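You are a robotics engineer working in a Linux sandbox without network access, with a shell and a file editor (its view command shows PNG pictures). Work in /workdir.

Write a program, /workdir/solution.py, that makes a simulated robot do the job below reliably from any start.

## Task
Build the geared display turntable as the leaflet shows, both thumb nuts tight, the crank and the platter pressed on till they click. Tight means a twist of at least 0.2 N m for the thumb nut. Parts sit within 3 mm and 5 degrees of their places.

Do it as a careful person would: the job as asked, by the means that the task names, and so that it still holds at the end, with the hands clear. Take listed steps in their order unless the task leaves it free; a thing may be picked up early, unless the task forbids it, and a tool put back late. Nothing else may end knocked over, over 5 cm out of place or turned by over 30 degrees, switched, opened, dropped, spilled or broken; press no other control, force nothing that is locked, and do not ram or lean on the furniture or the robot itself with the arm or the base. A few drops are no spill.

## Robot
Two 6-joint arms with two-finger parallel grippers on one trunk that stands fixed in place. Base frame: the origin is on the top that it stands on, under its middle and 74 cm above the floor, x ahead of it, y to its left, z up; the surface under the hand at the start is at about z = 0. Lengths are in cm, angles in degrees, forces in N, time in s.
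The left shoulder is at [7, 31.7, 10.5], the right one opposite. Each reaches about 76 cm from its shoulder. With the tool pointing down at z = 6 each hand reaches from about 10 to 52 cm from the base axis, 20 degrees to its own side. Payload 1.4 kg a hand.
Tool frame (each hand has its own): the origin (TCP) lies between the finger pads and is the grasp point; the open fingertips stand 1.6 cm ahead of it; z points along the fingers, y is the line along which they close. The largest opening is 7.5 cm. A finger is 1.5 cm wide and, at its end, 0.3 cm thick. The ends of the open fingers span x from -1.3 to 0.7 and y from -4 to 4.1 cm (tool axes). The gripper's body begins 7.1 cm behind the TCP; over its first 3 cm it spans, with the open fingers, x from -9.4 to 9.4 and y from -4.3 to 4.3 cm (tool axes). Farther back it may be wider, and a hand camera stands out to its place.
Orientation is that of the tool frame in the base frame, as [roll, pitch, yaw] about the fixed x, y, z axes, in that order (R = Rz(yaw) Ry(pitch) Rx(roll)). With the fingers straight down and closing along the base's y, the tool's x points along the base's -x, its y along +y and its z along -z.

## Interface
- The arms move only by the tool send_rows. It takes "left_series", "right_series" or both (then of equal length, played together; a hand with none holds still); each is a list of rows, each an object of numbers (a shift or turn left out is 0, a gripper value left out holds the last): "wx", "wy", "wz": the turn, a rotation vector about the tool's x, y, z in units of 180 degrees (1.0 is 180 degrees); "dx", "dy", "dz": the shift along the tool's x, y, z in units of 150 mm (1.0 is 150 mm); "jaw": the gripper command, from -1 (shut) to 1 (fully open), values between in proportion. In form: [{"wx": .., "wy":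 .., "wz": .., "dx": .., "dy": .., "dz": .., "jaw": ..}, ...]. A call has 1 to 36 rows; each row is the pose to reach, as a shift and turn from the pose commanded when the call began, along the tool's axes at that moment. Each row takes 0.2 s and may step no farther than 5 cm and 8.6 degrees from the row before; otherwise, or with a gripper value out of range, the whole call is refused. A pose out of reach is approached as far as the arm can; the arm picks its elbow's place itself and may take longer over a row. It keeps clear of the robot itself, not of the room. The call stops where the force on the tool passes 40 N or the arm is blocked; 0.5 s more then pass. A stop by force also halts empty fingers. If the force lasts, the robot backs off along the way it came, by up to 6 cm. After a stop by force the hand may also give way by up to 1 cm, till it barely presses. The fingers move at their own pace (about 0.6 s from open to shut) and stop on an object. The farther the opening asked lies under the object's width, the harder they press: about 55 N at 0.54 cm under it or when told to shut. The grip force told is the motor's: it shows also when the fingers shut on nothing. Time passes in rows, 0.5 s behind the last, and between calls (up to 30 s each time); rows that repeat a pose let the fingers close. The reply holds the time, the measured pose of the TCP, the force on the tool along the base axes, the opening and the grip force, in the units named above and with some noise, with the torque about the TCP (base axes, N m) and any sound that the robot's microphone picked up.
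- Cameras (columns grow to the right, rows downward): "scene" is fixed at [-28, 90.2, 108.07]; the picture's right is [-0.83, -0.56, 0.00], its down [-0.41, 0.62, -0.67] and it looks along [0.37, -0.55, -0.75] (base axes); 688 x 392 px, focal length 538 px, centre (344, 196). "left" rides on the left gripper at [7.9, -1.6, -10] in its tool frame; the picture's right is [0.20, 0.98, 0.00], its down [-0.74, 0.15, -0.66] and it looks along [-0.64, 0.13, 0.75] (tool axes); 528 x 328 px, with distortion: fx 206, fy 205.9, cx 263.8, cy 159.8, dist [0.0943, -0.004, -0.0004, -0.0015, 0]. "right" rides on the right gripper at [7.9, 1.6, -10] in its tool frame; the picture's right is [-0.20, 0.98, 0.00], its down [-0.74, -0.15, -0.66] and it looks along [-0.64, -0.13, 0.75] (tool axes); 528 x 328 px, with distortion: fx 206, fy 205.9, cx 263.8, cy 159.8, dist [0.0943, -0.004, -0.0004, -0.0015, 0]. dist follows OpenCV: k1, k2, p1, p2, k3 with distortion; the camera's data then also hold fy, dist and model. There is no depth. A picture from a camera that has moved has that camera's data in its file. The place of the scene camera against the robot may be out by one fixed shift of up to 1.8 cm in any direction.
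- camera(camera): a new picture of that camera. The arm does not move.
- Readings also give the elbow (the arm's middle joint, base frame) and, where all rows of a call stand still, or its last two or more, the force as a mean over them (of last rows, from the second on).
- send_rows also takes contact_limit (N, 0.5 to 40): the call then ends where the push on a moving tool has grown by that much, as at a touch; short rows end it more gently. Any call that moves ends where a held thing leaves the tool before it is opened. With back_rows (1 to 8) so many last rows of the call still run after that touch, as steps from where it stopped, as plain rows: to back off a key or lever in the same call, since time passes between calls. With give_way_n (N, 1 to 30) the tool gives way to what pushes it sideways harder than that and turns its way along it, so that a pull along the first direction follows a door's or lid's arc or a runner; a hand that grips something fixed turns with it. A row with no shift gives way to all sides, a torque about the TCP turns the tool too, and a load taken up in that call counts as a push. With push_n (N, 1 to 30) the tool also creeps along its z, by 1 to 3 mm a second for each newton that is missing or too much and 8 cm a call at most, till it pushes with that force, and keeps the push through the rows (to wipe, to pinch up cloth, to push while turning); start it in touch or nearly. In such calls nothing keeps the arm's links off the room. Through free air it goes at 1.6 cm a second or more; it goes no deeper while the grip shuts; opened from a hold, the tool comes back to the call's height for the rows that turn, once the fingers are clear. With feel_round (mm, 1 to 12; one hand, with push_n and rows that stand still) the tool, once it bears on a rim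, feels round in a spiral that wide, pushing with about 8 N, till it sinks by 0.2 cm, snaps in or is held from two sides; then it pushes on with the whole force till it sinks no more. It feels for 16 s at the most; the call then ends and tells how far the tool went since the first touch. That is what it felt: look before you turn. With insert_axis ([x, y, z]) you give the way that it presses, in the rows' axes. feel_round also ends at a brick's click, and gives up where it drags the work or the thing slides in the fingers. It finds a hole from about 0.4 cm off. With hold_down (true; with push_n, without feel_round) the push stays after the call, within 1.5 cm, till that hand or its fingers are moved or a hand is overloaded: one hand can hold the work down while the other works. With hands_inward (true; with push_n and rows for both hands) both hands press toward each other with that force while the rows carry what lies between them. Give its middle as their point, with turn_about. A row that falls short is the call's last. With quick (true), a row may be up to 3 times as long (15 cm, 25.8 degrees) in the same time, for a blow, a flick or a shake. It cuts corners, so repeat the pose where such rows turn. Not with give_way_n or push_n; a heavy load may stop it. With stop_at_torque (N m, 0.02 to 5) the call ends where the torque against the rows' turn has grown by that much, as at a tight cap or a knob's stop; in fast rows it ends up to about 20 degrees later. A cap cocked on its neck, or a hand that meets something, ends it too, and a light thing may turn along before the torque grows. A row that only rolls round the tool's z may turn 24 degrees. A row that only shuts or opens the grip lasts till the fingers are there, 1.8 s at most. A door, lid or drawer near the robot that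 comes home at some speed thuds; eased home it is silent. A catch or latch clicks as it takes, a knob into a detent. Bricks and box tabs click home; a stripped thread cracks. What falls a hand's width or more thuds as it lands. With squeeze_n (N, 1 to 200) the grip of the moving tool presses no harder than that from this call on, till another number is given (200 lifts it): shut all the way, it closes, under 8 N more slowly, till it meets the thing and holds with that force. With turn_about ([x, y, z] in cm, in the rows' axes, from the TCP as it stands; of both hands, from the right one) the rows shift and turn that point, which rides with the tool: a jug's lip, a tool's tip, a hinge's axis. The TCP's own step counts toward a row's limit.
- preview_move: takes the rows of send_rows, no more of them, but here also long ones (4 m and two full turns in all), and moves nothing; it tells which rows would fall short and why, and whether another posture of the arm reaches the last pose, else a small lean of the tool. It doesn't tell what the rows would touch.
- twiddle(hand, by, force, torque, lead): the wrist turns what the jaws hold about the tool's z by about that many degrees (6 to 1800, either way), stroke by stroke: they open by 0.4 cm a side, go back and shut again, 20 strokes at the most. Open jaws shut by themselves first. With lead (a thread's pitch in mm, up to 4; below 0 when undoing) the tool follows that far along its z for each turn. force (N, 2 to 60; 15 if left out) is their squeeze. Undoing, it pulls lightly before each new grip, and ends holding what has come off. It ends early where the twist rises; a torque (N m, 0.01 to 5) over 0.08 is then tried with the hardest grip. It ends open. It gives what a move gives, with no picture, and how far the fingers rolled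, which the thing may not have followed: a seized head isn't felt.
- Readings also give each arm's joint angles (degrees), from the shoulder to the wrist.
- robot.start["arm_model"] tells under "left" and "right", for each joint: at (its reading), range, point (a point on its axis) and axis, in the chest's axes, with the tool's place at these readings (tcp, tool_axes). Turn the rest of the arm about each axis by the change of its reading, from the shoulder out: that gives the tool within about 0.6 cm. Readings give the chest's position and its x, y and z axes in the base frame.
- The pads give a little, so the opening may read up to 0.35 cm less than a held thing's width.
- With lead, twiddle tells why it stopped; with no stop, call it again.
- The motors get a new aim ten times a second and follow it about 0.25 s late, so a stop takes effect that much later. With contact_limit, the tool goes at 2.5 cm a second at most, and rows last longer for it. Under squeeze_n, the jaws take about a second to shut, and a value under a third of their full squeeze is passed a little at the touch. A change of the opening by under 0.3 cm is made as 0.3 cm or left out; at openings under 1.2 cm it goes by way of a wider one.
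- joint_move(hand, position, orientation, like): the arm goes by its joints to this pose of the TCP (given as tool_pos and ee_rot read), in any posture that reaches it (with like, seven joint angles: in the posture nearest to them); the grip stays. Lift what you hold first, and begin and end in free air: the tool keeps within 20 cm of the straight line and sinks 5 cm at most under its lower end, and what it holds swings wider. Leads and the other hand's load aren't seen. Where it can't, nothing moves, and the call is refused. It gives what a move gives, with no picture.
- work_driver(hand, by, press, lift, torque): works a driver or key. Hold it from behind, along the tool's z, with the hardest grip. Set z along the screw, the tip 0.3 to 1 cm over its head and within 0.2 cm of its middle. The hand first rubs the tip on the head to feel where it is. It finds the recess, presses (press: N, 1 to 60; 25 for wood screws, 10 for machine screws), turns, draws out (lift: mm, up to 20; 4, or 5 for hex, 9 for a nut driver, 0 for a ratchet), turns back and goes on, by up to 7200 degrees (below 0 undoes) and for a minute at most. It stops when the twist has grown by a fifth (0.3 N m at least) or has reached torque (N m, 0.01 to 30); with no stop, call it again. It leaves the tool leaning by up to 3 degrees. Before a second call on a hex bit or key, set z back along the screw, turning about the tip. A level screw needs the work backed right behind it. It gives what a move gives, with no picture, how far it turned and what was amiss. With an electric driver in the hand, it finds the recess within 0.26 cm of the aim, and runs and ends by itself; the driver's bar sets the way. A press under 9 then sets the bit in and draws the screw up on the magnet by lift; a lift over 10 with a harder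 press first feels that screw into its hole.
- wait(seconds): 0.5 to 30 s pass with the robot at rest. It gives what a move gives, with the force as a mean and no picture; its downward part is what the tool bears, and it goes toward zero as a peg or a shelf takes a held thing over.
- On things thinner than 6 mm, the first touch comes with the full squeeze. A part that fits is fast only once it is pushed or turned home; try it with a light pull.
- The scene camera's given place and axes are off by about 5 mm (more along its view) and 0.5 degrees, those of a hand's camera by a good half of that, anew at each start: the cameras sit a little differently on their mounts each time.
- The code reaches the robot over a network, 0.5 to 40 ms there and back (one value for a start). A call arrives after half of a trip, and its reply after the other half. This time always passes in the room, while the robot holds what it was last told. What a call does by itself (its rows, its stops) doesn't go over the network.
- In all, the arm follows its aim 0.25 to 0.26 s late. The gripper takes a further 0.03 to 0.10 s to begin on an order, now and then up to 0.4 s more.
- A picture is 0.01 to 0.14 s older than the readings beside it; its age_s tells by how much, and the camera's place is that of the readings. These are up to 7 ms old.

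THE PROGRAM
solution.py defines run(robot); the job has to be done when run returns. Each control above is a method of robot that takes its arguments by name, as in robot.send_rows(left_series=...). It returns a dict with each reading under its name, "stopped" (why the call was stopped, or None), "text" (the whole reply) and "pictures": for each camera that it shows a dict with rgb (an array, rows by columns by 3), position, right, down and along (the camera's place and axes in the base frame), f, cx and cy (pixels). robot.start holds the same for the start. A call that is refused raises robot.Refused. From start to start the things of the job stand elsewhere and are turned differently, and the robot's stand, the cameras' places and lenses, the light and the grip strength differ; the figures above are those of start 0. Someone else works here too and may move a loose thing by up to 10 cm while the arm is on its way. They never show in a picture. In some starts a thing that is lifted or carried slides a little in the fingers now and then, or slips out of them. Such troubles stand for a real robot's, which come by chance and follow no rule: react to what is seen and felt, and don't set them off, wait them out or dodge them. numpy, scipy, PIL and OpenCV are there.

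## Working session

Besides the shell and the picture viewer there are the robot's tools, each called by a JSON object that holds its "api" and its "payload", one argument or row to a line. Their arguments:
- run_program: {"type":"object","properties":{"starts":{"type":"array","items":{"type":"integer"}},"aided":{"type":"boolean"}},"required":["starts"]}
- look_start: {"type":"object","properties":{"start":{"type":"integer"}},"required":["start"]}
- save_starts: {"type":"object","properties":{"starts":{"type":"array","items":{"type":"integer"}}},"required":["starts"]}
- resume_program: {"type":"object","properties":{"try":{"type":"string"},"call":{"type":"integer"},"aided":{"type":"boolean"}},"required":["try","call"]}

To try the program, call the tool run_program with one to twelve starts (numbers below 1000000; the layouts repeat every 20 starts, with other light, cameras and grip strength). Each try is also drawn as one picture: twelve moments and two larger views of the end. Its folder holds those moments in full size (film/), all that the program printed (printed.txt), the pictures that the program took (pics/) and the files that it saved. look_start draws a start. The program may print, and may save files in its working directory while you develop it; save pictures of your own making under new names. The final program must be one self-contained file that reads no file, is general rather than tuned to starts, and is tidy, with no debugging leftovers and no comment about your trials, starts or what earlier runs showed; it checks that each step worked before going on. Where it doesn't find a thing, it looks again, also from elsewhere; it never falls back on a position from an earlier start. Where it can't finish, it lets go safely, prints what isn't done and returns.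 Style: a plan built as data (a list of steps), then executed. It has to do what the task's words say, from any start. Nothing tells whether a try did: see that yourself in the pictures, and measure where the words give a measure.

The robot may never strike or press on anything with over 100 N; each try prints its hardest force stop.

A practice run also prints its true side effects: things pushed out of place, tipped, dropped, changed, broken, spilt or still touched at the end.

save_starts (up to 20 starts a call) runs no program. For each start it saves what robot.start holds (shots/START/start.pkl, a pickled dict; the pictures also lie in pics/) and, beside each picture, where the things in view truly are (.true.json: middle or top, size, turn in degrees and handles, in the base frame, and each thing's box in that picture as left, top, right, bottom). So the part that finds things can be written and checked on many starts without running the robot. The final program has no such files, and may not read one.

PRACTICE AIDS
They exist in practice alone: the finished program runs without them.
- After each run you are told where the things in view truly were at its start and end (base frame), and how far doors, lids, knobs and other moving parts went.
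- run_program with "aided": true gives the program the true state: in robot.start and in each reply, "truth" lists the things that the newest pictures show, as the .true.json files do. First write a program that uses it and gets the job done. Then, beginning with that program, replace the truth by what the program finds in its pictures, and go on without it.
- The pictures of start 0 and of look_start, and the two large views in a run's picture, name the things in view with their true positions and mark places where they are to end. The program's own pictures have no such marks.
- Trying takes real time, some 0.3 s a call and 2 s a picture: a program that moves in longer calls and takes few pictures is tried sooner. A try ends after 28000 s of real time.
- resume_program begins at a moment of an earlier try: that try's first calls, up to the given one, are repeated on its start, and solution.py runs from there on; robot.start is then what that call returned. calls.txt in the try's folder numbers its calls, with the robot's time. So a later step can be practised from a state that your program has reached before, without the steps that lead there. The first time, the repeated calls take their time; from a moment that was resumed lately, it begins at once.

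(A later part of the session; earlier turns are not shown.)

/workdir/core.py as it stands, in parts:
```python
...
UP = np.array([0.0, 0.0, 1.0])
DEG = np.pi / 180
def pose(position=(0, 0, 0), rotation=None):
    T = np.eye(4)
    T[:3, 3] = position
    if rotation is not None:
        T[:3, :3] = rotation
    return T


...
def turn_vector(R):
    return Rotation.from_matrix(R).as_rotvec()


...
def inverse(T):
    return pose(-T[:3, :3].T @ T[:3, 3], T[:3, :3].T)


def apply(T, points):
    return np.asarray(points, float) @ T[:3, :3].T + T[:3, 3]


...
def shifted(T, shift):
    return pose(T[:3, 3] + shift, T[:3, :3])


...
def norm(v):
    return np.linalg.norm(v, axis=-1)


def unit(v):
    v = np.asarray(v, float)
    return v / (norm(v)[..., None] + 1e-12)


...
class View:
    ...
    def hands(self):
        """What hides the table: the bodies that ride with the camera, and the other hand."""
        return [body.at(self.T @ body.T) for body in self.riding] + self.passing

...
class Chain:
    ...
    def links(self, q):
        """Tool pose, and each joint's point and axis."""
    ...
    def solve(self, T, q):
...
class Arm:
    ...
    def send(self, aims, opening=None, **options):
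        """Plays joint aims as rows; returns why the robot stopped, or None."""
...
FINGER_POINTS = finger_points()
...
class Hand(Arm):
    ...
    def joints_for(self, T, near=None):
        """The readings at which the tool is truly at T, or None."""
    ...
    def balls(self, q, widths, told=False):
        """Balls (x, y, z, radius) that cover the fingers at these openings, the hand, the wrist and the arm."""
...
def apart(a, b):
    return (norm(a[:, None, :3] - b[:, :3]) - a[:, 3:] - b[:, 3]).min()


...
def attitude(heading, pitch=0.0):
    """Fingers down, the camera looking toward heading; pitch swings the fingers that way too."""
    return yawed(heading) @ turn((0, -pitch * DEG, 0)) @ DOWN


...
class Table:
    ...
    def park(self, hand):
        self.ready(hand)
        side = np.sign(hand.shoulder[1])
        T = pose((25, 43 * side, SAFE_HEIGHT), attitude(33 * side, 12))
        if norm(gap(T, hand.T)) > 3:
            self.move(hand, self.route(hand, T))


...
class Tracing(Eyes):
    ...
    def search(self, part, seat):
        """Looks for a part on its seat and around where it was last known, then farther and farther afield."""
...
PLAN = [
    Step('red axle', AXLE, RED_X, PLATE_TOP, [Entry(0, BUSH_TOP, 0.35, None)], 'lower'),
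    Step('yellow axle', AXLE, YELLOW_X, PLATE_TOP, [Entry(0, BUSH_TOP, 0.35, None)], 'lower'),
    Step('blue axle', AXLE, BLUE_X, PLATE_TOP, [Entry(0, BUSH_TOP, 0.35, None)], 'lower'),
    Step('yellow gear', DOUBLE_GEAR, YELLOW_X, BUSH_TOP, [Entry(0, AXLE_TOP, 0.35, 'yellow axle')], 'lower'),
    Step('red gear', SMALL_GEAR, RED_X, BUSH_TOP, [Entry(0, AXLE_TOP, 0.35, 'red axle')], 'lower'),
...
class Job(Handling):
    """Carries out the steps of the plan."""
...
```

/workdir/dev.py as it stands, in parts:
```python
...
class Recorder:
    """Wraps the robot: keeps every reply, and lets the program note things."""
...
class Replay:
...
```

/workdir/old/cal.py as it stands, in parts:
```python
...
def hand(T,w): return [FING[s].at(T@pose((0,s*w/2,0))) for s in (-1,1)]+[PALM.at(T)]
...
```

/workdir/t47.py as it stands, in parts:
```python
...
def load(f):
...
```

{"api": "run_program", "payload": {
  "starts": [70,71,72,73,74,75,76,77,78,79]
}}

```text
start 70: the program ran to its end; ended at 2043 s after 1081 calls; force stops 0; side effects: none; picture: runs/030_start70/film.png
truly, at the start (base frame, cm): turntable base middle [20.9, 12.9, 2.8], turned 2.0 degrees; axle middle [22.4, 40.9, 3.0], turned -92.0 degrees; axle middle [22.3, 36.9, 3.0], turned -92.0 degrees; axle middle [22.1, 32.9, 3.0], turned -92.0 degrees; small gear middle [32.8, 46.8, 2.4], turned -92.0 degrees; double gear middle [32.6, 40.1, 1.4], turned -92.0 degrees; tall gear middle [32.8, 30.9, 3.1], turned -146.0 degrees; spacer middle [27.1, 47.4, 1.8], turned 29.0 degrees; spacer middle [27.1, 36.8, 1.8], turned -92.0 degrees; bridge middle [21.8, -11.2, 1.7], turned -99.0 degrees; thumb nut middle [28.9, -3.7, 1.2], turned -99.0 degrees; thumb nut middle [28.0, -8.8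, 1.2], turned -99.0 degrees; hand crank middle [35.4, -6.2, 1.9], turned -99.0 degrees; gear tray middle [28.6, 39.7, 1.0], turned -92.0 degrees; platter tray middle [28.9, -12.3, 0.7], turned -99.0 degrees
truly, at the end (base frame, cm): turntable base middle [20.9, 12.9, 2.8], turned 2.0 degrees; small gear middle [16.4, 12.7, 4.1], turned -172.0 degrees; double gear middle [20.4, 12.9, 3.1], turned -153.0 degrees; tall gear middle [24.4, 13.0, 4.7], turned 168.0 degrees; spacer middle [29.7, 13.2, 2.8], turned -54.0 degrees; spacer middle [12.1, 12.6, 2.8], turned 174.0 degrees; bridge middle [20.9, 12.8, 4.3], turned 2.0 degrees; thumb nut middle [29.7, 13.2, 5.3], turned -109.0 degrees; thumb nut middle [12.1, 12.5, 5.3], turned 163.0 degrees; hand crank middle [16.4, 12.7, 6.6], turned -156.0 degrees; platter middle [24.4, 13.0, 8.2], turned 75.0 degrees; gear tray middle [28.6, 39.7, 1.0], turned -92.0 degrees; platter tray middle [28.9, -12.3, 0.7], turned -99.0 degrees; turntable leaflet middle [57.5, 15.6, 13.3], turned -84.0 degrees
The turntable is built.

start 71: the program ran to its end; ended at 2020 s after 1073 calls; force stops 0; side effects: none; picture: runs/030_start71/film.png
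truly, at the start (base frame, cm): turntable base middle [28.7, 0.3, 2.8], turned 175.0 degrees; small gear middle [31.4, 36.7, 2.4], turned -84.0 degrees; double gear middle [32.1, 30.0, 1.4], turned -84.0 degrees; tall gear middle [28.6, 21.0, 3.0], turned -60.0 degrees; spacer middle [20.6, 34.3, 1.8], turned -177.0 degrees; spacer middle [25.8, 30.9, 1.8], turned -135.0 degrees; bridge middle [22.3, -22.5, 1.7], turned -90.0 degrees; thumb nut middle [28.1, -14.0, 1.2], turned -90.0 degrees; thumb nut middle [33.3, -12.3, 1.2], turned 2.0 degrees; hand crank middle [33.4, -17.4, 1.9], turned -12.0 degrees; platter middle [32.7, -29.4, 2.3], turned 163.0 degrees; gear tray middle [28.2, 29.1, 1.0], turned -84.0 degrees; platter tray middle [29.5, -22.5, 0.7], turned -90.0 degrees; turntable leaflet middle [55.9, 5.4, 13.3], turned -96.0 degrees
truly, at the end (base frame, cm): turntable base middle [28.6, 0.3, 2.8], turned 175.0 degrees; bridge middle [28.7, 0.3, 4.3], turned 174.0 degrees; thumb nut middle [37.4, -0.5, 5.3], turned -106.0 degrees; thumb nut middle [19.9, 1.1, 5.3], turned -37.0 degrees; hand crank middle [33.1, -0.1, 6.6], turned 115.0 degrees; platter middle [25.1, 0.6, 8.2], turned -143.0 degrees; gear tray middle [28.2, 29.1, 1.0], turned -84.0 degrees; platter tray middle [29.5, -22.5, 0.7], turned -90.0 degrees
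The turntable is built.

start 72: the program ran to its end; ended at 2025 s after 1070 calls; force stops 0; side effects: none; picture: runs/030_start72/film.png
truly, at the start (base frame, cm): turntable base middle [22.9, -2.1, 2.8], turned 0.0 degrees; axle middle [22.4, 21.5, 3.0], turned -91.0 degrees; small gear middle [32.9, 35.5, 2.4], turned -91.0 degrees; double gear middle [32.8, 28.8, 1.4], turned -91.0 degrees; tall gear middle [32.9, 19.4, 3.1], turned -79.0 degrees; spacer middle [27.5, 32.2, 1.8], turned -91.0 degrees; spacer middle [23.4, 34.7, 1.8], turned 86.0 degrees; bridge middle [22.1, -21.8, 1.7], turned -95.0 degrees; thumb nut middle [27.1, -14.4, 1.2], turned -30.0 degrees; hand crank middle [35.3, -16.0, 1.9], turned -95.0 degrees; platter middle [30.7, -29.6, 2.3], turned 52.0 degrees; gear tray middle [28.8, 28.3, 1.0], turned -91.0 degrees; platter tray middle [29.2, -22.5, 0.7], turned -95.0 degrees; turntable leaflet middle [56.6, 12.2, 13.3], turned -90.0 degrees
truly, at the end (base frame, cm): turntable base middle [22.9, -2.1, 2.8], turned 0.0 degrees; small gear middle [18.4, -2.2, 4.1], turned 178.0 degrees; double gear middle [22.4, -2.1, 3.1], turned -151.0 degrees; tall gear middle [26.4, -2.2, 4.7], turned -113.0 degrees; bridge middle [22.9, -2.2, 4.3], turned 0.0 degrees; thumb nut middle [14.1, -2.1, 5.3], turned -20.0 degrees; thumb nut middle [31.7, -2.2, 5.3], turned 112.0 degrees; hand crank middle [18.4, -2.2, 6.6], turned -104.0 degrees; platter middle [26.4, -2.2, 8.2], turned -169.0 degrees; gear tray middle [28.8, 28.4, 1.0], turned -91.0 degrees; platter tray middle [29.3, -22.5, 0.7], turned -95.0 degrees; turntable leaflet middle [56.6, 12.2, 13.3], turned -90.0 degrees
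The turntable is built.

start 73: the program ran to its end; ended at 2142 s after 1142 calls; force stops 0; side effects: none; picture: runs/030_start73/film.png
truly, at the start (base frame, cm): turntable base middle [28.2, 1.7, 2.8], turned 160.0 degrees; small gear middle [22.6, 36.6, 2.4], turned -122.0 degrees; double gear middle [32.4, 31.5, 1.4], turned -84.0 degrees; tall gear middle [33.2, 24.0, 3.0], turned -84.0 degrees; spacer middle [19.3, 37.4, 1.8], turned 163.0 degrees; spacer middle [27.4, 27.5, 1.8], turned -84.0 degrees; bridge middle [22.0, -20.5, 1.7], turned -99.0 degrees; thumb nut middle [29.9, -14.0, 1.2], turned 96.0 degrees; thumb nut middle [31.1, -20.0, 1.2], turned 131.0 degrees; hand crank middle [35.7, -15.6, 1.9], turned -99.0 degrees; platter middle [32.0, -28.9, 2.3], turned -104.0 degrees; gear tray middle [28.5, 30.6, 1.0], turned -84.0 degrees; platter tray middle [29.2, -21.6, 0.7], turned -99.0 degrees; turntable leaflet middle [53.5, 17.1, 13.3], turned -85.0 degrees
truly, at the end (base frame, cm): turntable base middle [28.2, 1.7, 2.8], turned 160.0 degrees; bridge middle [28.2, 1.7, 4.3], turned 160.0 degrees; thumb nut middle [36.5, -1.3, 5.3], turned -13.0 degrees; thumb nut middle [19.9, 4.7, 5.3], turned 150.0 degrees; hand crank middle [32.4, 0.2, 6.6], turned 15.0 degrees; platter middle [24.9, 2.9, 8.2], turned -150.0 degrees; gear tray middle [28.5, 30.6, 1.0], turned -84.0 degrees; platter tray middle [29.1, -21.6, 0.7], turned -99.0 degrees; turntable leaflet middle [53.5, 17.1, 13.3], turned -85.0 degrees
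The turntable is built.

start 74: the program ran to its end; ended at 1950 s after 1032 calls; force stops 0; side effects: none; picture: runs/030_start74/film.png
truly, at the start (base frame, cm): turntable base middle [27.6, 5.1, 2.8], turned 170.0 degrees; small gear middle [26.2, 28.1, 2.4], turned -43.0 degrees; double gear middle [32.5, 30.0, 1.4], turned -90.0 degrees; tall gear middle [32.5, 22.5, 3.0], turned -90.0 degrees; spacer middle [30.8, 36.5, 1.8], turned -60.0 degrees; spacer middle [25.4, 19.6, 1.8], turned -123.0 degrees; bridge middle [22.3, -22.5, 1.7], turned -90.0 degrees; thumb nut middle [28.1, -14.0, 1.2], turned -90.0 degrees; thumb nut middle [30.5, -20.5, 1.2], turned 118.0 degrees; hand crank middle [36.1, -13.2, 1.9], turned 93.0 degrees; platter middle [30.9, -27.8, 2.3], turned 89.0 degrees; gear tray middle [28.5, 29.5, 1.0], turned -90.0 degrees; platter tray middle [29.5, -22.5, 0.7], turned -90.0 degrees; turntable leaflet middle [53.6, -3.0, 13.3], turned -89.0 degrees
truly, at the end (base frame, cm): turntable base middle [27.6, 5.1, 2.8], turned 170.0 degrees; double gear middle [28.0, 5.0, 3.1], turned -140.0 degrees; bridge middle [27.5, 5.1, 4.3], turned 170.0 degrees; thumb nut middle [36.2, 3.6, 5.3], turned -104.0 degrees; thumb nut middle [18.9, 6.6, 5.3], turned 100.0 degrees; hand crank middle [32.0, 4.3, 6.6], turned 73.0 degrees; platter middle [24.1, 5.7, 8.2], turned 144.0 degrees; gear tray middle [28.5, 29.5, 1.0], turned -90.0 degrees; platter tray middle [29.5, -22.5, 0.7], turned -90.0 degrees
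The turntable is built.

start 75: the program ran to its end; ended at 801 s after 488 calls; force stops 0; side effects: none; picture: runs/030_start75/film.png
truly, at the start (base frame, cm): turntable base middle [22.1, 5.6, 2.8], turned 21.0 degrees; axle middle [17.6, 29.9, 3.0], turned -85.0 degrees; axle middle [17.9, 25.9, 3.0], turned -85.0 degrees; axle middle [18.3, 22.0, 3.0], turned -85.0 degrees; small gear middle [27.1, 37.1, 2.4], turned -85.0 degrees; double gear middle [27.8, 30.4, 1.4], turned -85.0 degrees; tall gear middle [25.3, 22.4, 3.0], turned -62.0 degrees; spacer middle [21.5, 36.0, 1.8], turned 97.0 degrees; spacer middle [15.7, 34.9, 1.8], turned 110.0 degrees; bridge middle [17.4, -21.2, 1.7], turned -97.0 degrees; hand crank middle [29.0, -14.0, 1.9], turned 148.0 degrees; platter middle [26.0, -31.1, 2.3], turned 124.0 degrees; gear tray middle [23.8, 29.5, 1.0], turned -85.0 degrees; platter tray middle [24.6, -22.1, 0.7], turned -97.0 degrees; turntable leaflet middle [51.1, 4.1, 13.3], turned -92.0 degrees
truly, at the end (base frame, cm): turntable base middle [22.1, 5.6, 2.8], turned 21.0 degrees; small gear middle [17.9, 4.0, 4.1], turned 167.0 degrees; double gear middle [21.6, 5.5, 3.1], turned -137.0 degrees; tall gear middle [25.3, 6.9, 4.7], turned -90.0 degrees; spacer middle [13.9, 2.5, 2.9], turned 5.0 degrees; spacer middle [15.7, 34.8, 1.8], turned 110.0 degrees; bridge middle [17.4, -21.2, 1.7], turned -97.0 degrees; platter middle [26.0, -31.1, 2.3], turned 124.0 degrees; gear tray middle [23.9, 29.5, 1.0], turned -84.0 degrees; platter tray middle [24.6, -22.1, 0.7], turned -97.0 degrees
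second spacer: the left hand was stopped: out of reach
second spacer: the left hand was stopped: stopped in row 3 (left hand): the arm was blocked (arm near the robot's body); the commanded pose is now the measured one
second spacer: the left hand was stopped: out of reach
second spacer: the left hand was stopped: out of reach
second spacer: the left hand was stopped: out of reach
second spacer: the left hand was stopped: out of reach
Not done: second spacer, bridge, first thumb nut, second thumb nut, crank, platter.

start 76: the program ran to its end; ended at 1933 s after 1054 calls; force stops 0; side effects: none; picture: runs/030_start76/film.png
truly, at the start (base frame, cm): turntable base middle [24.6, 1.5, 2.8], turned 177.0 degrees; small gear middle [25.8, 28.6, 2.4], turned 168.0 degrees; double gear middle [32.5, 30.0, 1.4], turned -90.0 degrees; tall gear middle [33.8, 19.8, 3.0], turned 174.0 degrees; spacer middle [30.1, 35.7, 1.8], turned 133.0 degrees; spacer middle [25.3, 22.3, 1.8], turned 111.0 degrees; bridge middle [22.3, -22.5, 1.7], turned -90.0 degrees; thumb nut middle [28.1, -14.0, 1.2], turned -90.0 degrees; thumb nut middle [28.1, -19.2, 1.2], turned -90.0 degrees; hand crank middle [35.7, -21.3, 1.9], turned -69.0 degrees; platter middle [32.9, -29.3, 2.3], turned -2.0 degrees; gear tray middle [28.5, 29.5, 1.0], turned -90.0 degrees; platter tray middle [29.5, -22.5, 0.7], turned -90.0 degrees; turntable leaflet middle [55.2, 9.0, 13.3], turned -79.0 degrees
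truly, at the end (base frame, cm): turntable base middle [24.6, 1.5, 2.8], turned 177.0 degrees; double gear middle [25.1, 1.5, 3.1], turned -134.0 degrees; bridge middle [24.6, 1.6, 4.3], turned 176.0 degrees; thumb nut middle [15.8, 2.0, 5.3], turned -82.0 degrees; thumb nut middle [33.4, 1.0, 5.3], turned 14.0 degrees; hand crank middle [29.1, 1.3, 6.6], turned 58.0 degrees; platter middle [21.1, 1.7, 8.2], turned 165.0 degrees; gear tray middle [28.5, 29.5, 1.0], turned -90.0 degrees; platter tray middle [29.5, -22.5, 0.7], turned -90.0 degrees; turntable leaflet middle [55.2, 9.0, 13.3], turned -79.0 degrees
The turntable is built.

start 77: the program ran to its end; ended at 2426 s after 1463 calls; force stops 0; side effects: none; picture: runs/030_start77/film.png
truly, at the start (base frame, cm): turntable base middle [29.3, 3.7, 2.8], turned -106.0 degrees; axle middle [22.3, 30.5, 3.0], turned -90.0 degrees; axle middle [22.3, 26.5, 3.0], turned -90.0 degrees; axle middle [22.3, 22.5, 3.0], turned -90.0 degrees; small gear middle [32.5, 36.7, 2.4], turned -90.0 degrees; double gear middle [32.5, 30.0, 1.4], turned -90.0 degrees; tall gear middle [32.5, 22.5, 3.0], turned -90.0 degrees; spacer middle [25.3, 30.6, 1.8], turned -36.0 degrees; spacer middle [27.3, 24.8, 1.8], turned 71.0 degrees; bridge middle [21.7, -22.5, 1.7], turned -100.0 degrees; thumb nut middle [28.9, -15.2, 1.2], turned -100.0 degrees; thumb nut middle [28.0, -20.3, 1.2], turned -100.0 degrees; hand crank middle [35.5, -14.3, 1.9], turned -11.0 degrees; platter middle [34.6, -30.4, 2.3], turned -10.0 degrees; gear tray middle [28.5, 29.5, 1.0], turned -90.0 degrees; platter tray middle [28.8, -23.8, 0.7], turned -100.0 degrees
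truly, at the end (base frame, cm): turntable base middle [29.2, 3.8, 2.8], turned -106.0 degrees; small gear middle [30.5, 8.1, 4.1], turned -151.0 degrees; double gear middle [29.4, 4.2, 3.1], turned -123.0 degrees; tall gear middle [28.2, 0.4, 4.7], turned -126.0 degrees; bridge middle [29.2, 3.7, 4.3], turned -106.0 degrees; thumb nut middle [26.8, -4.7, 5.3], turned -110.0 degrees; thumb nut middle [31.7, 12.2, 5.3], turned -91.0 degrees; hand crank middle [30.5, 8.1, 6.6], turned 51.0 degrees; platter middle [28.2, 0.4, 8.2], turned 134.0 degrees; gear tray middle [28.5, 29.6, 1.0], turned -90.0 degrees; platter tray middle [28.8, -23.8, 0.7], turned -100.0 degrees; turntable leaflet middle [57.1, 10.9, 13.3], turned -100.0 degrees
bridge: the bridge does not go down
The turntable is built.

start 78: the program ran to its end; ended at 2078 s after 1102 calls; force stops 0; side effects: none; picture: runs/030_start78/film.png
truly, at the start (base frame, cm): turntable base middle [24.0, -1.1, 2.8], turned 10.0 degrees; small gear middle [33.4, 29.8, 2.4], turned -95.0 degrees; double gear middle [32.8, 23.2, 1.4], turned -95.0 degrees; tall gear middle [26.5, 14.1, 3.0], turned -88.0 degrees; spacer middle [27.7, 26.9, 1.8], turned -95.0 degrees; spacer middle [22.0, 29.2, 1.8], turned -87.0 degrees; bridge middle [22.6, -29.7, 1.7], turned -84.0 degrees; thumb nut middle [29.4, -19.5, 1.2], turned -112.0 degrees; thumb nut middle [35.7, -19.2, 1.2], turned 123.0 degrees; hand crank middle [29.2, -36.5, 1.9], turned -27.0 degrees; platter middle [37.6, -36.0, 2.3], turned 11.0 degrees; platter tray middle [29.8, -28.9, 0.7], turned -84.0 degrees; gear tray middle [28.8, 23.0, 1.0], turned -95.0 degrees; turntable leaflet middle [55.3, -8.4, 13.3], turned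 -92.0 degrees
truly, at the end (base frame, cm): turntable base middle [24.0, -1.1, 2.8], turned 10.0 degrees; small gear middle [19.5, -1.9, 4.1], turned -173.0 degrees; double gear middle [23.5, -1.2, 3.1], turned -139.0 degrees; tall gear middle [27.4, -0.5, 4.7], turned -62.0 degrees; bridge middle [23.9, -1.2, 4.3], turned 10.0 degrees; thumb nut middle [15.3, -2.7, 5.3], turned -90.0 degrees; thumb nut middle [32.6, 0.5, 5.3], turned -173.0 degrees; hand crank middle [19.5, -1.9, 6.6], turned 53.0 degrees; platter middle [27.4, -0.5, 8.2], turned -162.0 degrees; platter tray middle [29.8, -28.9, 0.7], turned -84.0 degrees; gear tray middle [28.8, 23.0, 1.0], turned -95.0 degrees; turntable leaflet middle [55.3, -8.4, 13.3], turned -92.0 degrees
The turntable is built.

start 79: the program ran to its end; ended at 1949 s after 1072 calls; force stops 0; side effects: none; picture: runs/030_start79/film.png
truly, at the start (base frame, cm): turntable base middle [26.1, 3.2, 2.8], turned -28.0 degrees; small gear middle [33.5, 35.5, 2.4], turned -92.0 degrees; double gear middle [33.2, 28.8, 1.4], turned -92.0 degrees; tall gear middle [32.9, 21.4, 3.0], turned -92.0 degrees; spacer middle [27.9, 32.4, 1.8], turned -92.0 degrees; spacer middle [26.7, 19.5, 1.8], turned -4.0 degrees; bridge middle [21.4, -20.1, 1.7], turned -104.0 degrees; thumb nut middle [29.1, -13.2, 1.2], turned -104.0 degrees; thumb nut middle [27.8, -18.3, 1.2], turned -104.0 degrees; hand crank middle [35.4, -16.4, 1.9], turned -104.0 degrees; platter middle [28.3, -26.4, 2.3], turned -37.0 degrees; gear tray middle [29.2, 28.5, 1.0], turned -92.0 degrees; platter tray middle [28.4, -21.8, 0.7], turned -104.0 degrees; turntable leaflet middle [55.6, 0.1, 13.3], turned -96.0 degrees
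truly, at the end (base frame, cm): turntable base middle [26.1, 3.2, 2.8], turned -28.0 degrees; double gear middle [25.6, 3.4, 3.1], turned -145.0 degrees; bridge middle [26.1, 3.1, 4.3], turned -28.0 degrees; thumb nut middle [33.9, -0.9, 5.3], turned -57.0 degrees; thumb nut middle [18.3, 7.3, 5.3], turned -41.0 degrees; hand crank middle [22.1, 5.2, 6.6], turned -16.0 degrees; platter middle [29.2, 1.5, 8.2], turned 8.0 degrees; gear tray middle [29.2, 28.5, 1.0], turned -92.0 degrees; platter tray middle [28.3, -21.8, 0.7], turned -104.0 degrees
The turntable is built.
```

View /workdir/runs/030_start75/film.png

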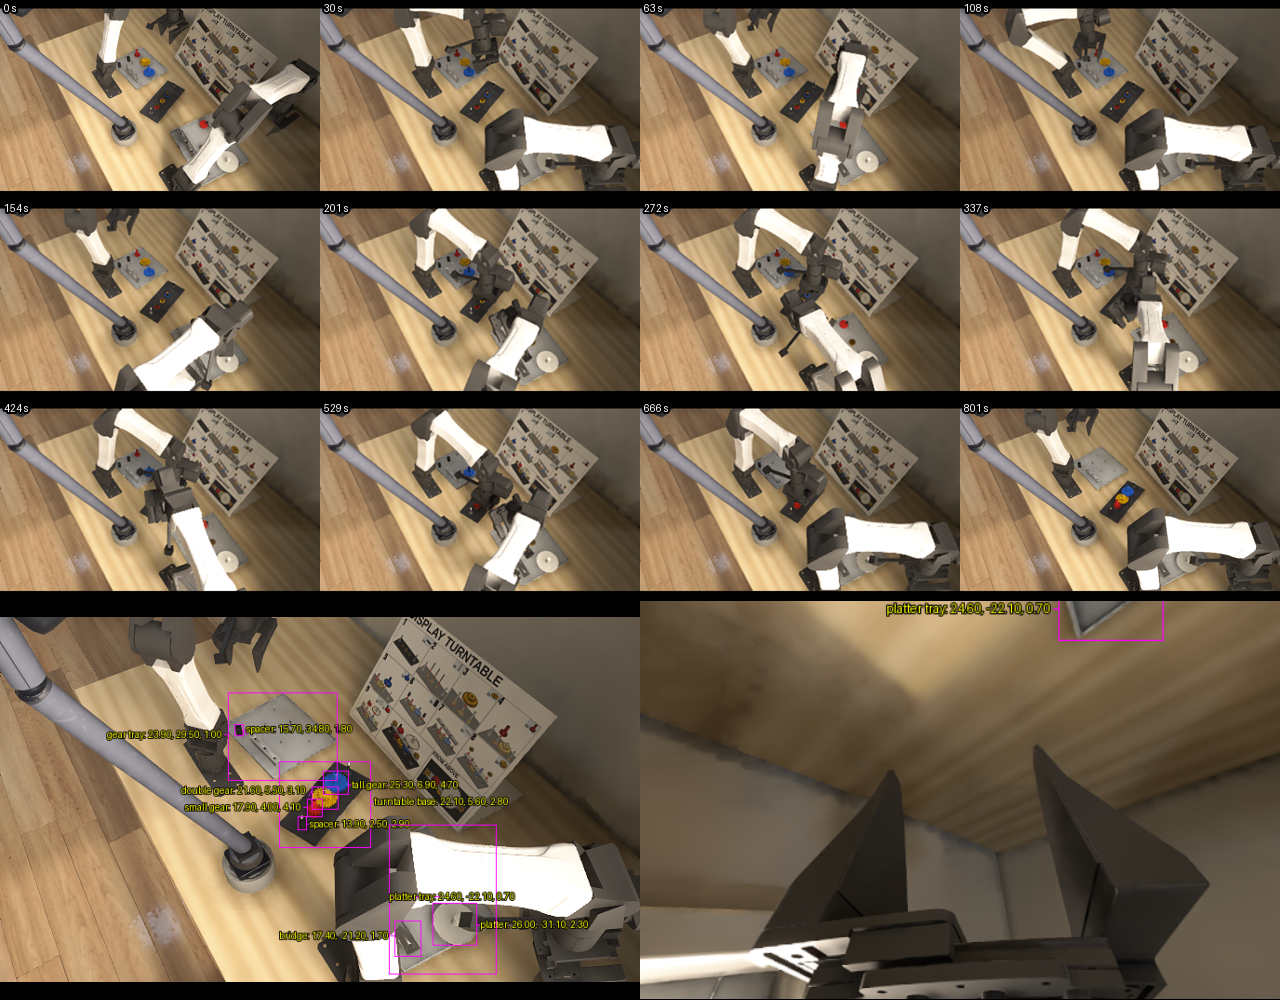

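```bash
cd /workdir; ls runs/030_start75 runs/030_start75/pics | head -20; ls runs/030_start75/pics | wc -l; tail -60 runs/030_start75/calls.txt | cut -c1-220
```

```text
runs/030_start75:
calls.txt
film
film.png
pics
printed.txt
solution.py

runs/030_start75/pics:
000_left.json
000_left.png
000_right.json
000_right.png
000_scene.json
000_scene.png
005_left.json
005_left.png
008_left.json
008_left.png
011_left.json
320
429 740.4 s send_rows
430 741.4 s send_rows
431 742.3 s send_rows
432 743.4 s send_rows
433 744.8 s send_rows
434 745.9 s send_rows
435 746.8 s send_rows
436 747.8 s send_rows
437 748.7 s send_rows
438 749.8 s send_rows
439 750.9 s send_rows
440 751.8 s send_rows
441 752.8 s send_rows
442 753.9 s send_rows
443 754.8 s send_rows
444 755.8 s send_rows
445 756.9 s send_rows
446 758.3 s send_rows
447 759.2 s send_rows
448 760.1 s send_rows
449 761.1 s send_rows
450 762.0 s send_rows
451 762.9 s send_rows
452 764.0 s send_rows
453 764.9 s send_rows
454 765.8 s send_rows
455 767.0 s send_rows
456 767.9 s send_rows
457 768.8 s send_rows
458 770.0 s send_rows
459 771.3 s send_rows
460 772.2 s send_rows
461 773.0 s send_rows
462 773.7 s send_rows
463 774.6 s send_rows
464 775.4 s send_rows
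465 776.3 s send_rows
466 777.2 s send_rows
467 778.4 s send_rows
468 779.4 s send_rows
469 780.1 s send_rows
470 781.0 s send_rows
471 781.8 s send_rows
472 782.7 s send_rows
473 783.6 s send_rows
474 784.8 s send_rows
475 785.8 s send_rows
476 786.5 s send_rows
477 787.4 s send_rows
478 788.6 s send_rows
479 789.5 s send_rows
480 790.4 s send_rows
481 791.5 s send_rows
482 792.7 s send_rows
483 793.7 s send_rows
484 794.6 s send_rows
485 795.6 s send_rows
486 796.5 s send_rows
487 797.5 s send_rows
488 801.3 s send_rows
```

```bash
cd /workdir && cp solution.py old/solution_030.py && cat > exp3.py <<'E'
import dev,core,numpy as np,pickle,re,time
from core import *
def rows_for(hand,poses):
    rows=[]
    for T in poses:
        step=inverse(hand.command)@T
        rows.append(dict(zip(('dx','dy','dz','wx','wy','wz'),np.r_[step[:3,3]/15,turn_vector(step[:3,:3])/np.pi].tolist())))
    return rows
def main(R,N=500):
    W=Job(R,PLAN); rng=np.random.default_rng(1); out=[]
    for h in W.hands.values(): W.park(h)
    for k in range(N):
        h=W.hands['left' if k%4 else 'right']
        if k==N//2:
            for g in W.hands.values(): g.send([g.aim]*3,opening=3.0)
        z=rng.choice([rng.uniform(2,6),rng.uniform(2,16)]); b=rng.uniform(-60,50)*np.sign(h.shoulder[1]); rel=rng.uniform(-100,100); pitch=rng.uniform(-10,40)
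        d=np.array([np.cos(b*DEG),np.sin(b*DEG),0]); Rm=attitude(b+rel,pitch)
        def at(r,zz): return pose(h.shoulder*(1,1,0)+d*r+UP*zz,Rm)
        poses=[at(22,14),at(20,z)]+[at(r,z) for r in np.linspace(17,4.5,34)]
        try: r=R.r.preview_move(**{h.side+'_series':rows_for(h,poses)})
        except R.Refused as e: out.append((h.side,poses,h.width,'REFUSED '+str(e))); continue
        out.append((h.side,poses,h.width,r['text']))
        if k<4: print(r['text'][:900],list(r))
    pickle.dump(out,open('previews.pkl','wb'))
E
cat > solution.py <<'E'
import sys; sys.path.insert(0,'/workdir')
import dev,exp3
def run(robot): exp3.main(dev.Recorder(robot))
E
```

```text
(no output)
```

{"api": "run_program", "payload": {
  "starts": [75],
  "aided": true
}}

```text
start 75: the program ran to its end; ended at 21 s after 504 calls; force stops 0; side effects: none; picture: runs/031_start75/film.png
truly, at the start (base frame, cm): turntable base middle [22.1, 5.6, 2.8], turned 21.0 degrees; axle middle [17.6, 29.9, 3.0], turned -85.0 degrees; axle middle [17.9, 25.9, 3.0], turned -85.0 degrees; axle middle [18.3, 22.0, 3.0], turned -85.0 degrees; small gear middle [27.1, 37.1, 2.4], turned -85.0 degrees; double gear middle [27.8, 30.4, 1.4], turned -85.0 degrees; tall gear middle [25.3, 22.4, 3.0], turned -62.0 degrees; spacer middle [21.5, 36.0, 1.8], turned 97.0 degrees; spacer middle [15.7, 34.9, 1.8], turned 110.0 degrees; bridge middle [17.4, -21.2, 1.7], turned -97.0 degrees; hand crank middle [29.0, -14.0, 1.9], turned 148.0 degrees; platter middle [26.0, -31.1, 2.3], turned 124.0 degrees; gear tray middle [23.8, 29.5, 1.0], turned -85.0 degrees; platter tray middle [24.6, -22.1, 0.7], turned -97.0 degrees; turntable leaflet middle [51.1, 4.1, 13.3], turned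 -92.0 degrees
truly, at the end (base frame, cm): turntable base middle [22.1, 5.6, 2.8], turned 21.0 degrees; axle middle [17.6, 29.9, 3.0], turned -85.0 degrees; axle middle [17.9, 25.9, 3.0], turned -85.0 degrees; axle middle [18.3, 22.0, 3.0], turned -85.0 degrees; small gear middle [27.1, 37.1, 2.4], turned -85.0 degrees; double gear middle [27.8, 30.4, 1.4], turned -85.0 degrees; tall gear middle [25.3, 22.4, 3.0], turned -62.0 degrees; spacer middle [21.5, 36.0, 1.8], turned 97.0 degrees; spacer middle [15.7, 34.9, 1.8], turned 110.0 degrees; bridge middle [17.4, -21.2, 1.7], turned -97.0 degrees; platter middle [26.0, -31.1, 2.3], turned 124.0 degrees; gear tray middle [23.8, 29.5, 1.0], turned -85.0 degrees; platter tray middle [24.6, -22.1, 0.7], turned -97.0 degrees
right hand would fall short: row 16, 17, 18, 19, 20, 21, 22, 23, 24, 25, 26, 27, 28, 29, 30, 31, 32, 33, 34, 35, 36 (row 16: the arm would meet the robot's body; short by 0.3 cm and 0.0 degrees; no clear posture reaches the last pose from here) ['stopped', 'text', 'right hand would fall short', 'truth', 'pictures']
left hand would fall short: row 15, 16, 17, 18, 19, 20, 21, 22, 23, 24, 25, 26, 27, 28, 29, 30, 31, 32, 33, 34, 35, 36 (row 15: the arm would meet the robot's body; short by 0.3 cm and 0.0 degrees; no clear posture reaches the last pose from here) ['stopped', 'text', 'left hand would fall short', 'truth', 'pictures']
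left hand would fall short: row 8, 9, 10, 11, 12, 13, 14, 15, 16, 17, 18, 19, 20, 21, 22, 23, 24, 25, 26, 27, 28, 29, 30, 31, 32, 33, 34, 35, 36 (row 8: the arm would meet the robot's body; short by 0.4 cm and 0.0 degrees; no clear posture reaches the last pose from here) ['stopped', 'text', 'left hand would fall short', 'truth', 'pictures']
left hand would fall short: row 19, 20, 21, 22, 23, 24, 25, 26, 27, 28, 29, 30, 31, 32, 33, 34, 35, 36 (row 19: the arm would meet the robot's body; short by 0.3 cm and 0.0 degrees; no clear posture reaches the last pose from here) ['stopped', 'text', 'left hand would fall short', 'truth', 'pictures']
```

```bash
cd /workdir && cat > t54.py <<'E'
import dev,core,numpy as np,pickle,re,collections
from core import *
R=dev.Replay('031_start75'); W=core.Job(R,core.PLAN)
data=pickle.load(open('runs/031_start75/previews.pkl','rb'))
why=collections.Counter(); rows=[]
for side,poses,width,text in data:
    m=re.search(r'\(row (\d+): (.*?); short by ([\d.]+) cm and ([\d.]+)',text); h=W.hands[side]
    why[m and m[2] or text[:40]]+=1
    if not m or 'meet' not in m[2] or int(m[1])<4: continue
    T=poses[int(m[1])-1]; prev=poses[int(m[1])-2]; T=shifted(T,unit((prev-T)[:3,3])*min(float(m[3]),0.75))
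    q=h.joints_for(T); q=h.chain.solve(T,q) if q is not None else None
    if q is None: continue
    b=h.balls(q,[width],True)
    rows.append(dict(side=side,T=T,q=q,width=width,f=apart(b.fingers,b.upper_arm),h=apart(b.hand,b.upper_arm),a=apart(b.forearm[:7],b.upper_arm[:3]),deg=float(m[4])))
print(why)
pickle.dump(rows,open('guard.pkl','wb'))
for w in (7.5,3):
    r=[x for x in rows if abs(x['width']-w)<1]; v=np.array([min(x['f'],x['h']) for x in r]); print(w,len(r),np.percentile(v,[0,10,25,50,75,90,100]))
    f=np.array([x['f'] for x in r]); hh=np.array([x['h'] for x in r])
    print(' fingers nearer',np.percentile(f[f<hh],[0,10,50,90,100]) if (f<hh).any() else None,(f<hh).sum(),' hand nearer',np.percentile(hh[f>=hh],[0,10,50,90,100]),(f>=hh).sum())
rows.sort(key=lambda x:-min(x['f'],x['h']))
for x in rows[:12]+rows[-6:]: print(x['side'],x['width'],np.round([x['f'],x['h'],x['a']],1),x['q'].round(0),x['T'][:3,3],x['deg'])
E
python t54.py
```

```text
Counter({"the arm would meet the robot's body": 433, 'joint 4 at its end (1 is at the shoulder)': 62, 'joint 6 at its end (1 is at the shoulder)': 4, 'joint 4, 6 at its end (1 is at the shoulder)': 1})
7.5 187 [-3.58 -1.74  0.03  0.46  1.02  1.32  3.69]
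 fingers nearer [0.02 0.25 0.63 1.24 3.15] 86  hand nearer [-3.58 -2.55  0.19  1.32  3.69] 101
3 186 [-3.61 -2.4  -1.03 -0.4   0.3   0.59  1.62]
 fingers nearer [0.05 0.22 0.4  0.58 0.66] 29  hand nearer [-3.61 -2.63 -0.55  0.6   1.62] 157
left 7.5 [4.  3.7 6.9] [ 76. -17. 144.  55.  95. -65.] [14.87 17.38  2.23] 0.0
left 7.5 [3.1 3.6 7.5] [ 69. -20. 142.  57.  90. -51.] [14.37 18.07  3.11] 0.0
left 7.5 [3.3 3.1 6. ] [-71. -22. 145.  59.  82.  74.] [16.53 41.    3.31] 0.0
left 7.5 [2.3 3.1 7. ] [ 73. -25. 141.  63.  89. -68.] [13.76 17.67  4.74] 0.0
left 7.5 [2.1 2.3 6. ] [ 64. -22. 145.  60.  96. -62.] [16.53 20.94  3.42] 0.0
left 7.5 [2.4 1.8 5. ] [ 49. -29. 148.  57.  77. -75.] [15.51 19.74  2.33] 0.0
left 3.01 [1.8 1.6 6.1] [ 75. -23. 143.  65.  94. -39.] [12.6  20.88  4.44] 0.0
left 7.5 [1.5 1.5 4.5] [ 51. -22. 146.  67. 114. 114.] [16.74 21.93  2.15] 0.0
left 3.01 [ 6.6  1.5 10.4] [ -8. -11. 134.  62.  92. -18.] [19.85 33.85  4.54] 0.0
left 7.5 [1.5 1.5 5.3] [-38. -31. 146.  61. 102.  71.] [16.95 37.91  3.55] 0.0
left 7.5 [1.5 1.5 5.3] [-54. -33. 146.  61.  70. -72.] [15.39 40.13  4.17] 0.0
right 7.5 [1.4 1.5 4.5] [ 24. -29. 147.  64.  74. -99.] [ 18.15 -24.28   2.93] 0.0
right 7.5 [ 2.4 -3.3  2.2] [ 21. -53. 154.  57. 108.  38.] [ 17.84 -28.09   3.75] 0.0
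right 3.04 [ 6.2 -3.4  5.6] [ 52. -35. 151.  46.  97.  22.] [ 15.57 -18.52   2.42] 0.0
left 7.5 [ 3.4 -3.5  3.5] [-23. -52. 152.  55. 109.  35.] [17.01 37.83  4.9 ] 0.0
left 7.5 [ 5.6 -3.5  5.4] [-30. -33. 151.  48.  96.  23.] [18.11 37.21  2.22] 0.0
right 7.5 [ 4.1 -3.6  4.7] [ 10. -42. 150.  53. 100.  27.] [ 19.44 -28.44   4.06] 0.0
right 3.04 [ 2.2 -3.6  1.7] [ 14. -59. 154.  62. 123.  52.] [ 18.05 -33.22   5.29] 0.0
```

```bash
cd /workdir && cat > t55.py <<'E'
import dev,core,numpy as np,pickle
from core import *
from scipy.optimize import least_squares
R=dev.Replay('031_start75'); W=core.Job(R,core.PLAN)
rows=pickle.load(open('guard.pkl','rb'))
T=np.array([x['T'] for x in rows]); J=np.array([W.hands[x['side']].chain.links(x['q'])[1] for x in rows]); w=np.array([x['width'] for x in rows])
FP=FINGER_POINTS
F=np.array([apply(t,np.vstack([(FP+(0,ww/2,0))*(1,s,1) for s in(-1,1)])) for t,ww in zip(T,w)])
def seg(P,a,b):
    d=(b-a)[:,None]; t=np.clip(((P-a[:,None])*d).sum(-1)/(d*d).sum(-1),0,1); return norm(P-a[:,None]-d*t[...,None])
def dists(P,p):
    rf,zf,px,py,pz,rs,ru,ox=p
    rel=P-(J[:,0]*(1,1,0))[:,None]
    def sd(o): return norm(np.maximum(o,0))+np.minimum(o.max(-1),0)
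    foot=sd(np.stack([norm(rel[...,:2])-rf,rel[...,2]-zf],-1))
    plate=sd(np.stack([abs(rel[...,0]-ox)-px,abs(rel[...,1])-py,rel[...,2]-pz],-1))
    return np.stack([foot,plate,norm(P-J[:,1][:,None])-rs,seg(P,J[:,1],J[:,2])-ru],-1)
def parts(x):
    B=x[8:].reshape(-1,4); B=np.vstack([B,B*(1,-1,1,1)])
    P=np.einsum('nij,kj->nki',T[:,:3,:3],B[:,:3])+T[:,None,:3,3]
    return dists(F,x[:8]).min(1),dists(P,x[:8])-B[None,:,3,None]
def model(x):
    f,h=parts(x); return np.minimum(f.min(1),h.min((1,2)))
x0=np.r_[5,7,4.5,11,3,5,3.3,0, np.array([(-7.4,3.6,-8.6,2),(-4.2,3.6,-8.6,2),(-1,3.6,-8.6,2),(-7.4,0.1,-8.6,2),(-4.5,0.1,-13,3.8),(7.3,1.4,-11,2.6),(-4.5,0.1,-18,3)]).ravel()]
best=None; rng=np.random.default_rng(0)
for k in range(6):
    r=least_squares(lambda x:np.r_[model(x),0.1*(x-x0)],x0+rng.normal(0,0.7*(k>0),len(x0)),loss='soft_l1',f_scale=0.3,max_nfev=40)
    e=model(r.x); print(r.cost.round(2),np.percentile(e,[0,2,10,50,90,98,100]))
    if best is None or r.cost<best.cost: best=r
x=best.x; print(x[:8]); print(x[8:].reshape(-1,4))
f,h=parts(x); hh=h.reshape(len(f),-1); isf=f.min(1)<hh.min(1)
import collections
print(collections.Counter([('finger',int(f[i].argmin())) if isf[i] else (int(hh[i].argmin()//4%7),int(hh[i].argmin()%4)) for i in range(len(f))]))
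e=model(x)
for i in np.argsort(-abs(e))[:8]: print(e[i].round(2),rows[i]['side'],w[i],rows[i]['q'].round(0),T[i,:3,3],isf[i])
E
time python t55.py
```

```text
20.42 [-2.6  -1.42 -0.38 -0.01  0.44  1.37  2.11]
45.64 [-1.51 -1.22 -0.65 -0.03  1.24  2.75  3.23]
21.52 [-2.71 -1.55 -0.42  0.    0.38  1.33  2.08]
37.48 [-3.49 -1.17 -0.44 -0.02  1.05  2.33  3.95]
20.79 [-2.53 -1.49 -0.37  0.01  0.39  1.33  2.06]
76.8 [-2.69 -2.05 -1.18 -0.04  2.01  4.29  5.54]
[7.16 9.5  4.55 9.72 4.8  4.93 3.73 0.05]
[[ -7.4    3.6   -8.6    2.  ]
 [ -2.5    4.04  -6.49   0.22]
 [  0.67   4.48  -6.62  -0.33]
 [ -7.4    0.1   -8.6    2.  ]
 [ -4.5    0.1  -13.     3.8 ]
 [ 11.45   3.74  -7.47  -1.95]
 [ -4.5    0.1  -18.     3.  ]]
Counter({('finger', 0): 113, ('finger', 2): 76, (5, 2): 41, (2, 2): 38, (5, 3): 24, (2, 0): 24, (5, 0): 22, ('finger', 1): 18, (1, 2): 12, (1, 0): 3, (5, 1): 2})
-2.6 left 3.01 [ 10. -45. 155.  41. 103.  23.] [22.63 29.31  3.4 ] False
2.11 right 3.04 [ 15. -29. 142.  63.  87. -33.] [ 18.2  -28.48   5.22] True
-2.03 left 7.5 [-23. -52. 152.  55. 109.  35.] [17.01 37.83  4.9 ] False
-2.02 left 3.01 [ -6. -57. 161.  50. 118.  44.] [17.79 36.44  2.06] False
2.01 left 7.5 [-29. -27. 144.  58.  87. -33.] [16.69 37.49  3.78] True
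1.8 left 7.5 [-39. -27. 140.  65.  88. -31.] [14.25 39.12  5.92] True
-1.78 right 3.04 [ 52. -19. 140.  57.  90.  10.] [ 13.82 -18.95   3.62] False
-1.78 right 3.04 [ 52. -35. 151.  46.  97.  22.] [ 15.57 -18.52   2.42] False
real	2m14.514s
user	2m30.084s
sys	0m0.116s
```

```bash
cd /workdir && cat > exp3.py <<'E'
import dev,core,numpy as np,pickle,re,time
from core import *
def rows_for(hand,poses):
    rows=[]
    for T in poses:
        step=inverse(hand.command)@T
        rows.append(dict(zip(('dx','dy','dz','wx','wy','wz'),np.r_[step[:3,3]/15,turn_vector(step[:3,:3])/np.pi].tolist())))
    return rows
def main(R):
    W=Job(R,PLAN); out=[]
    for h in W.hands.values(): W.park(h)
    for g in W.hands.values(): g.send([g.aim]*3,opening=4.0)
    t=R.r.wait(seconds=0.5)['clock']
    for side,b,z,rel,pitch in itertools.product(('left',),(25,-25),(3.5,8,13.5),range(-105,106,15),(-10,0,10,20,30)):
        h=W.hands[side]
        d=np.array([np.cos(b*DEG),np.sin(b*DEG),0]); Rm=attitude(b+rel,pitch)
        def at(r,zz): return pose(h.shoulder*(1,1,0)+d*r+UP*zz,Rm)
        poses=[at(22,14),at(20,z)]+[at(r,z) for r in np.linspace(17,4.5,34)]
        r=R.r.preview_move(**{h.side+'_series':rows_for(h,poses)})
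        out.append((side,b,z,rel,pitch,poses,h.width,r['text']))
    print(t,R.r.wait(seconds=0.5)['clock'])
    h=W.hands['left']
    print(R.r.preview_move(left_series=rows_for(h,[h.command])))
    pickle.dump(out,open('previews.pkl','wb'))
E
```

```text
(no output)
```

{"api": "run_program", "payload": {
  "starts": [75],
  "aided": true
}}

```text
start 75: the program ran to its end; ended at 22 s after 457 calls; force stops 0; side effects: none; picture: runs/032_start75/film.png
truly, at the start (base frame, cm): turntable base middle [22.1, 5.6, 2.8], turned 21.0 degrees; axle middle [17.6, 29.9, 3.0], turned -85.0 degrees; axle middle [17.9, 25.9, 3.0], turned -85.0 degrees; axle middle [18.3, 22.0, 3.0], turned -85.0 degrees; small gear middle [27.1, 37.1, 2.4], turned -85.0 degrees; double gear middle [27.8, 30.4, 1.4], turned -85.0 degrees; tall gear middle [25.3, 22.4, 3.0], turned -62.0 degrees; spacer middle [21.5, 36.0, 1.8], turned 97.0 degrees; spacer middle [15.7, 34.9, 1.8], turned 110.0 degrees; bridge middle [17.4, -21.2, 1.7], turned -97.0 degrees; hand crank middle [29.0, -14.0, 1.9], turned 148.0 degrees; platter middle [26.0, -31.1, 2.3], turned 124.0 degrees; gear tray middle [23.8, 29.5, 1.0], turned -85.0 degrees; platter tray middle [24.6, -22.1, 0.7], turned -97.0 degrees; turntable leaflet middle [51.1, 4.1, 13.3], turned -92.0 degrees
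truly, at the end (base frame, cm): turntable base middle [22.1, 5.6, 2.8], turned 21.0 degrees; axle middle [17.6, 29.9, 3.0], turned -85.0 degrees; axle middle [17.9, 25.9, 3.0], turned -85.0 degrees; axle middle [18.3, 22.0, 3.0], turned -85.0 degrees; small gear middle [27.1, 37.1, 2.4], turned -85.0 degrees; double gear middle [27.8, 30.4, 1.4], turned -85.0 degrees; tall gear middle [25.3, 22.4, 3.0], turned -62.0 degrees; spacer middle [21.5, 36.0, 1.8], turned 97.0 degrees; spacer middle [15.7, 34.9, 1.8], turned 110.0 degrees; bridge middle [17.4, -21.2, 1.7], turned -97.0 degrees; platter middle [26.0, -31.1, 2.3], turned 124.0 degrees; gear tray middle [23.8, 29.5, 1.0], turned -85.0 degrees; platter tray middle [24.6, -22.1, 0.7], turned -97.0 degrees
11.0 22.3
{'stopped': None, 'text': 'every row is in reach', 'every row is in reach': '', 'truth': [{'name': 'turntable base', 'centre': [22.1, 5.6, 2.8], 'size': [21.6, 9.6, 5.6], 'yaw': 21.0, 'tilt': 0, 'foot_top_z': [0.0, 5.6]}, {'name': 'axle', 'centre': [17.6, 29.9, 3.0], 'size': [0.6, 0.6, 4.3], 'yaw': -85.0, 'tilt': 0, 'foot_top_z': [0.8, 5.1]}, {'name': 'axle', 'centre': [17.9, 25.9, 3.0], 'size': [0.6, 0.6, 4.3], 'yaw': -85.0, 'tilt': 0, 'foot_top_z': [0.8, 5.1]}, {'name': 'axle', 'centre': [18.3, 22.0, 3.0], 'size': [0.6, 0.6, 4.3], 'yaw': -85.0, 'tilt': 0, 'foot_top_z': [0.8, 5.1]}, {'name': 'small gear', 'centre': [27.1, 37.1, 2.4], 'size': [3.1, 3.1, 3.8], 'yaw': -85.0, 'tilt': 0, 'foot_top_z': [0.5, 4.3]}, {'name': 'double gear', 'centre': [27.8, 30.4, 1.4], 'size': [5.5, 5.5, 1.8], 'yaw': -85.0, 'tilt': 0, 'foot_top_z': [0.5, 2.3]}, {'name': 'tall gear', 'centre': [25.3, 22.4, 3.0], 'size': [5.5, 5.5, 5.0], 'yaw': -62.0, 'tilt': 0, 'foot_top_z': [0.5, 5.5]}, {'name': 'spacer', 'centre': [21.5, 36.0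, 1.8], 'size': [1.6, 1.6, 2.5], 'yaw': 97.0, 'tilt': 0, 'foot_top_z': [0.5, 3.0]}, {'name': 'spacer', 'centre': [15.7, 34.9, 1.8], 'size': [1.6, 1.6, 2.5], 'yaw': 110.0, 'tilt': 0, 'foot_top_z': [0.5, 3.0]}, {'name': 'bridge', 'centre': [17.4, -21.2, 1.7], 'size': [20.0, 2.6, 0.5], 'yaw': -97.0, 'tilt': 0, 'foot_top_z': [1.4, 1.9]}, {'name': 'hand crank', 'centre': [29.0, -14.0, 1.9], 'size': [3.6, 3.6, 2.8], 'yaw': 148.0, 'tilt': 0, 'foot_top_z': [0.5, 3.3]}, {'name': 'platter', 'centre': [26.0, -31.1, 2.3], 'size': [8.0, 8.0, 3.6], 'yaw': 124.0, 'tilt': 0, 'foot_top_z': [0.5, 4.1]}, {'name': 'gear tray', 'centre': [23.8, 29.5, 1.0], 'size': [22.0, 19.0, 1.9], 'yaw': -85.0, 'tilt': 0, 'foot_top_z': [0.0, 1.9]}, {'name': 'platter tray', 'centre': [24.6, -22.1, 0.7], 'size': [24.0, 21.0, 1.4], 'yaw': -97.0, 'tilt': 0, 'foot_top_z': [0.0, 1.4]}], 'pictures': {}}
```

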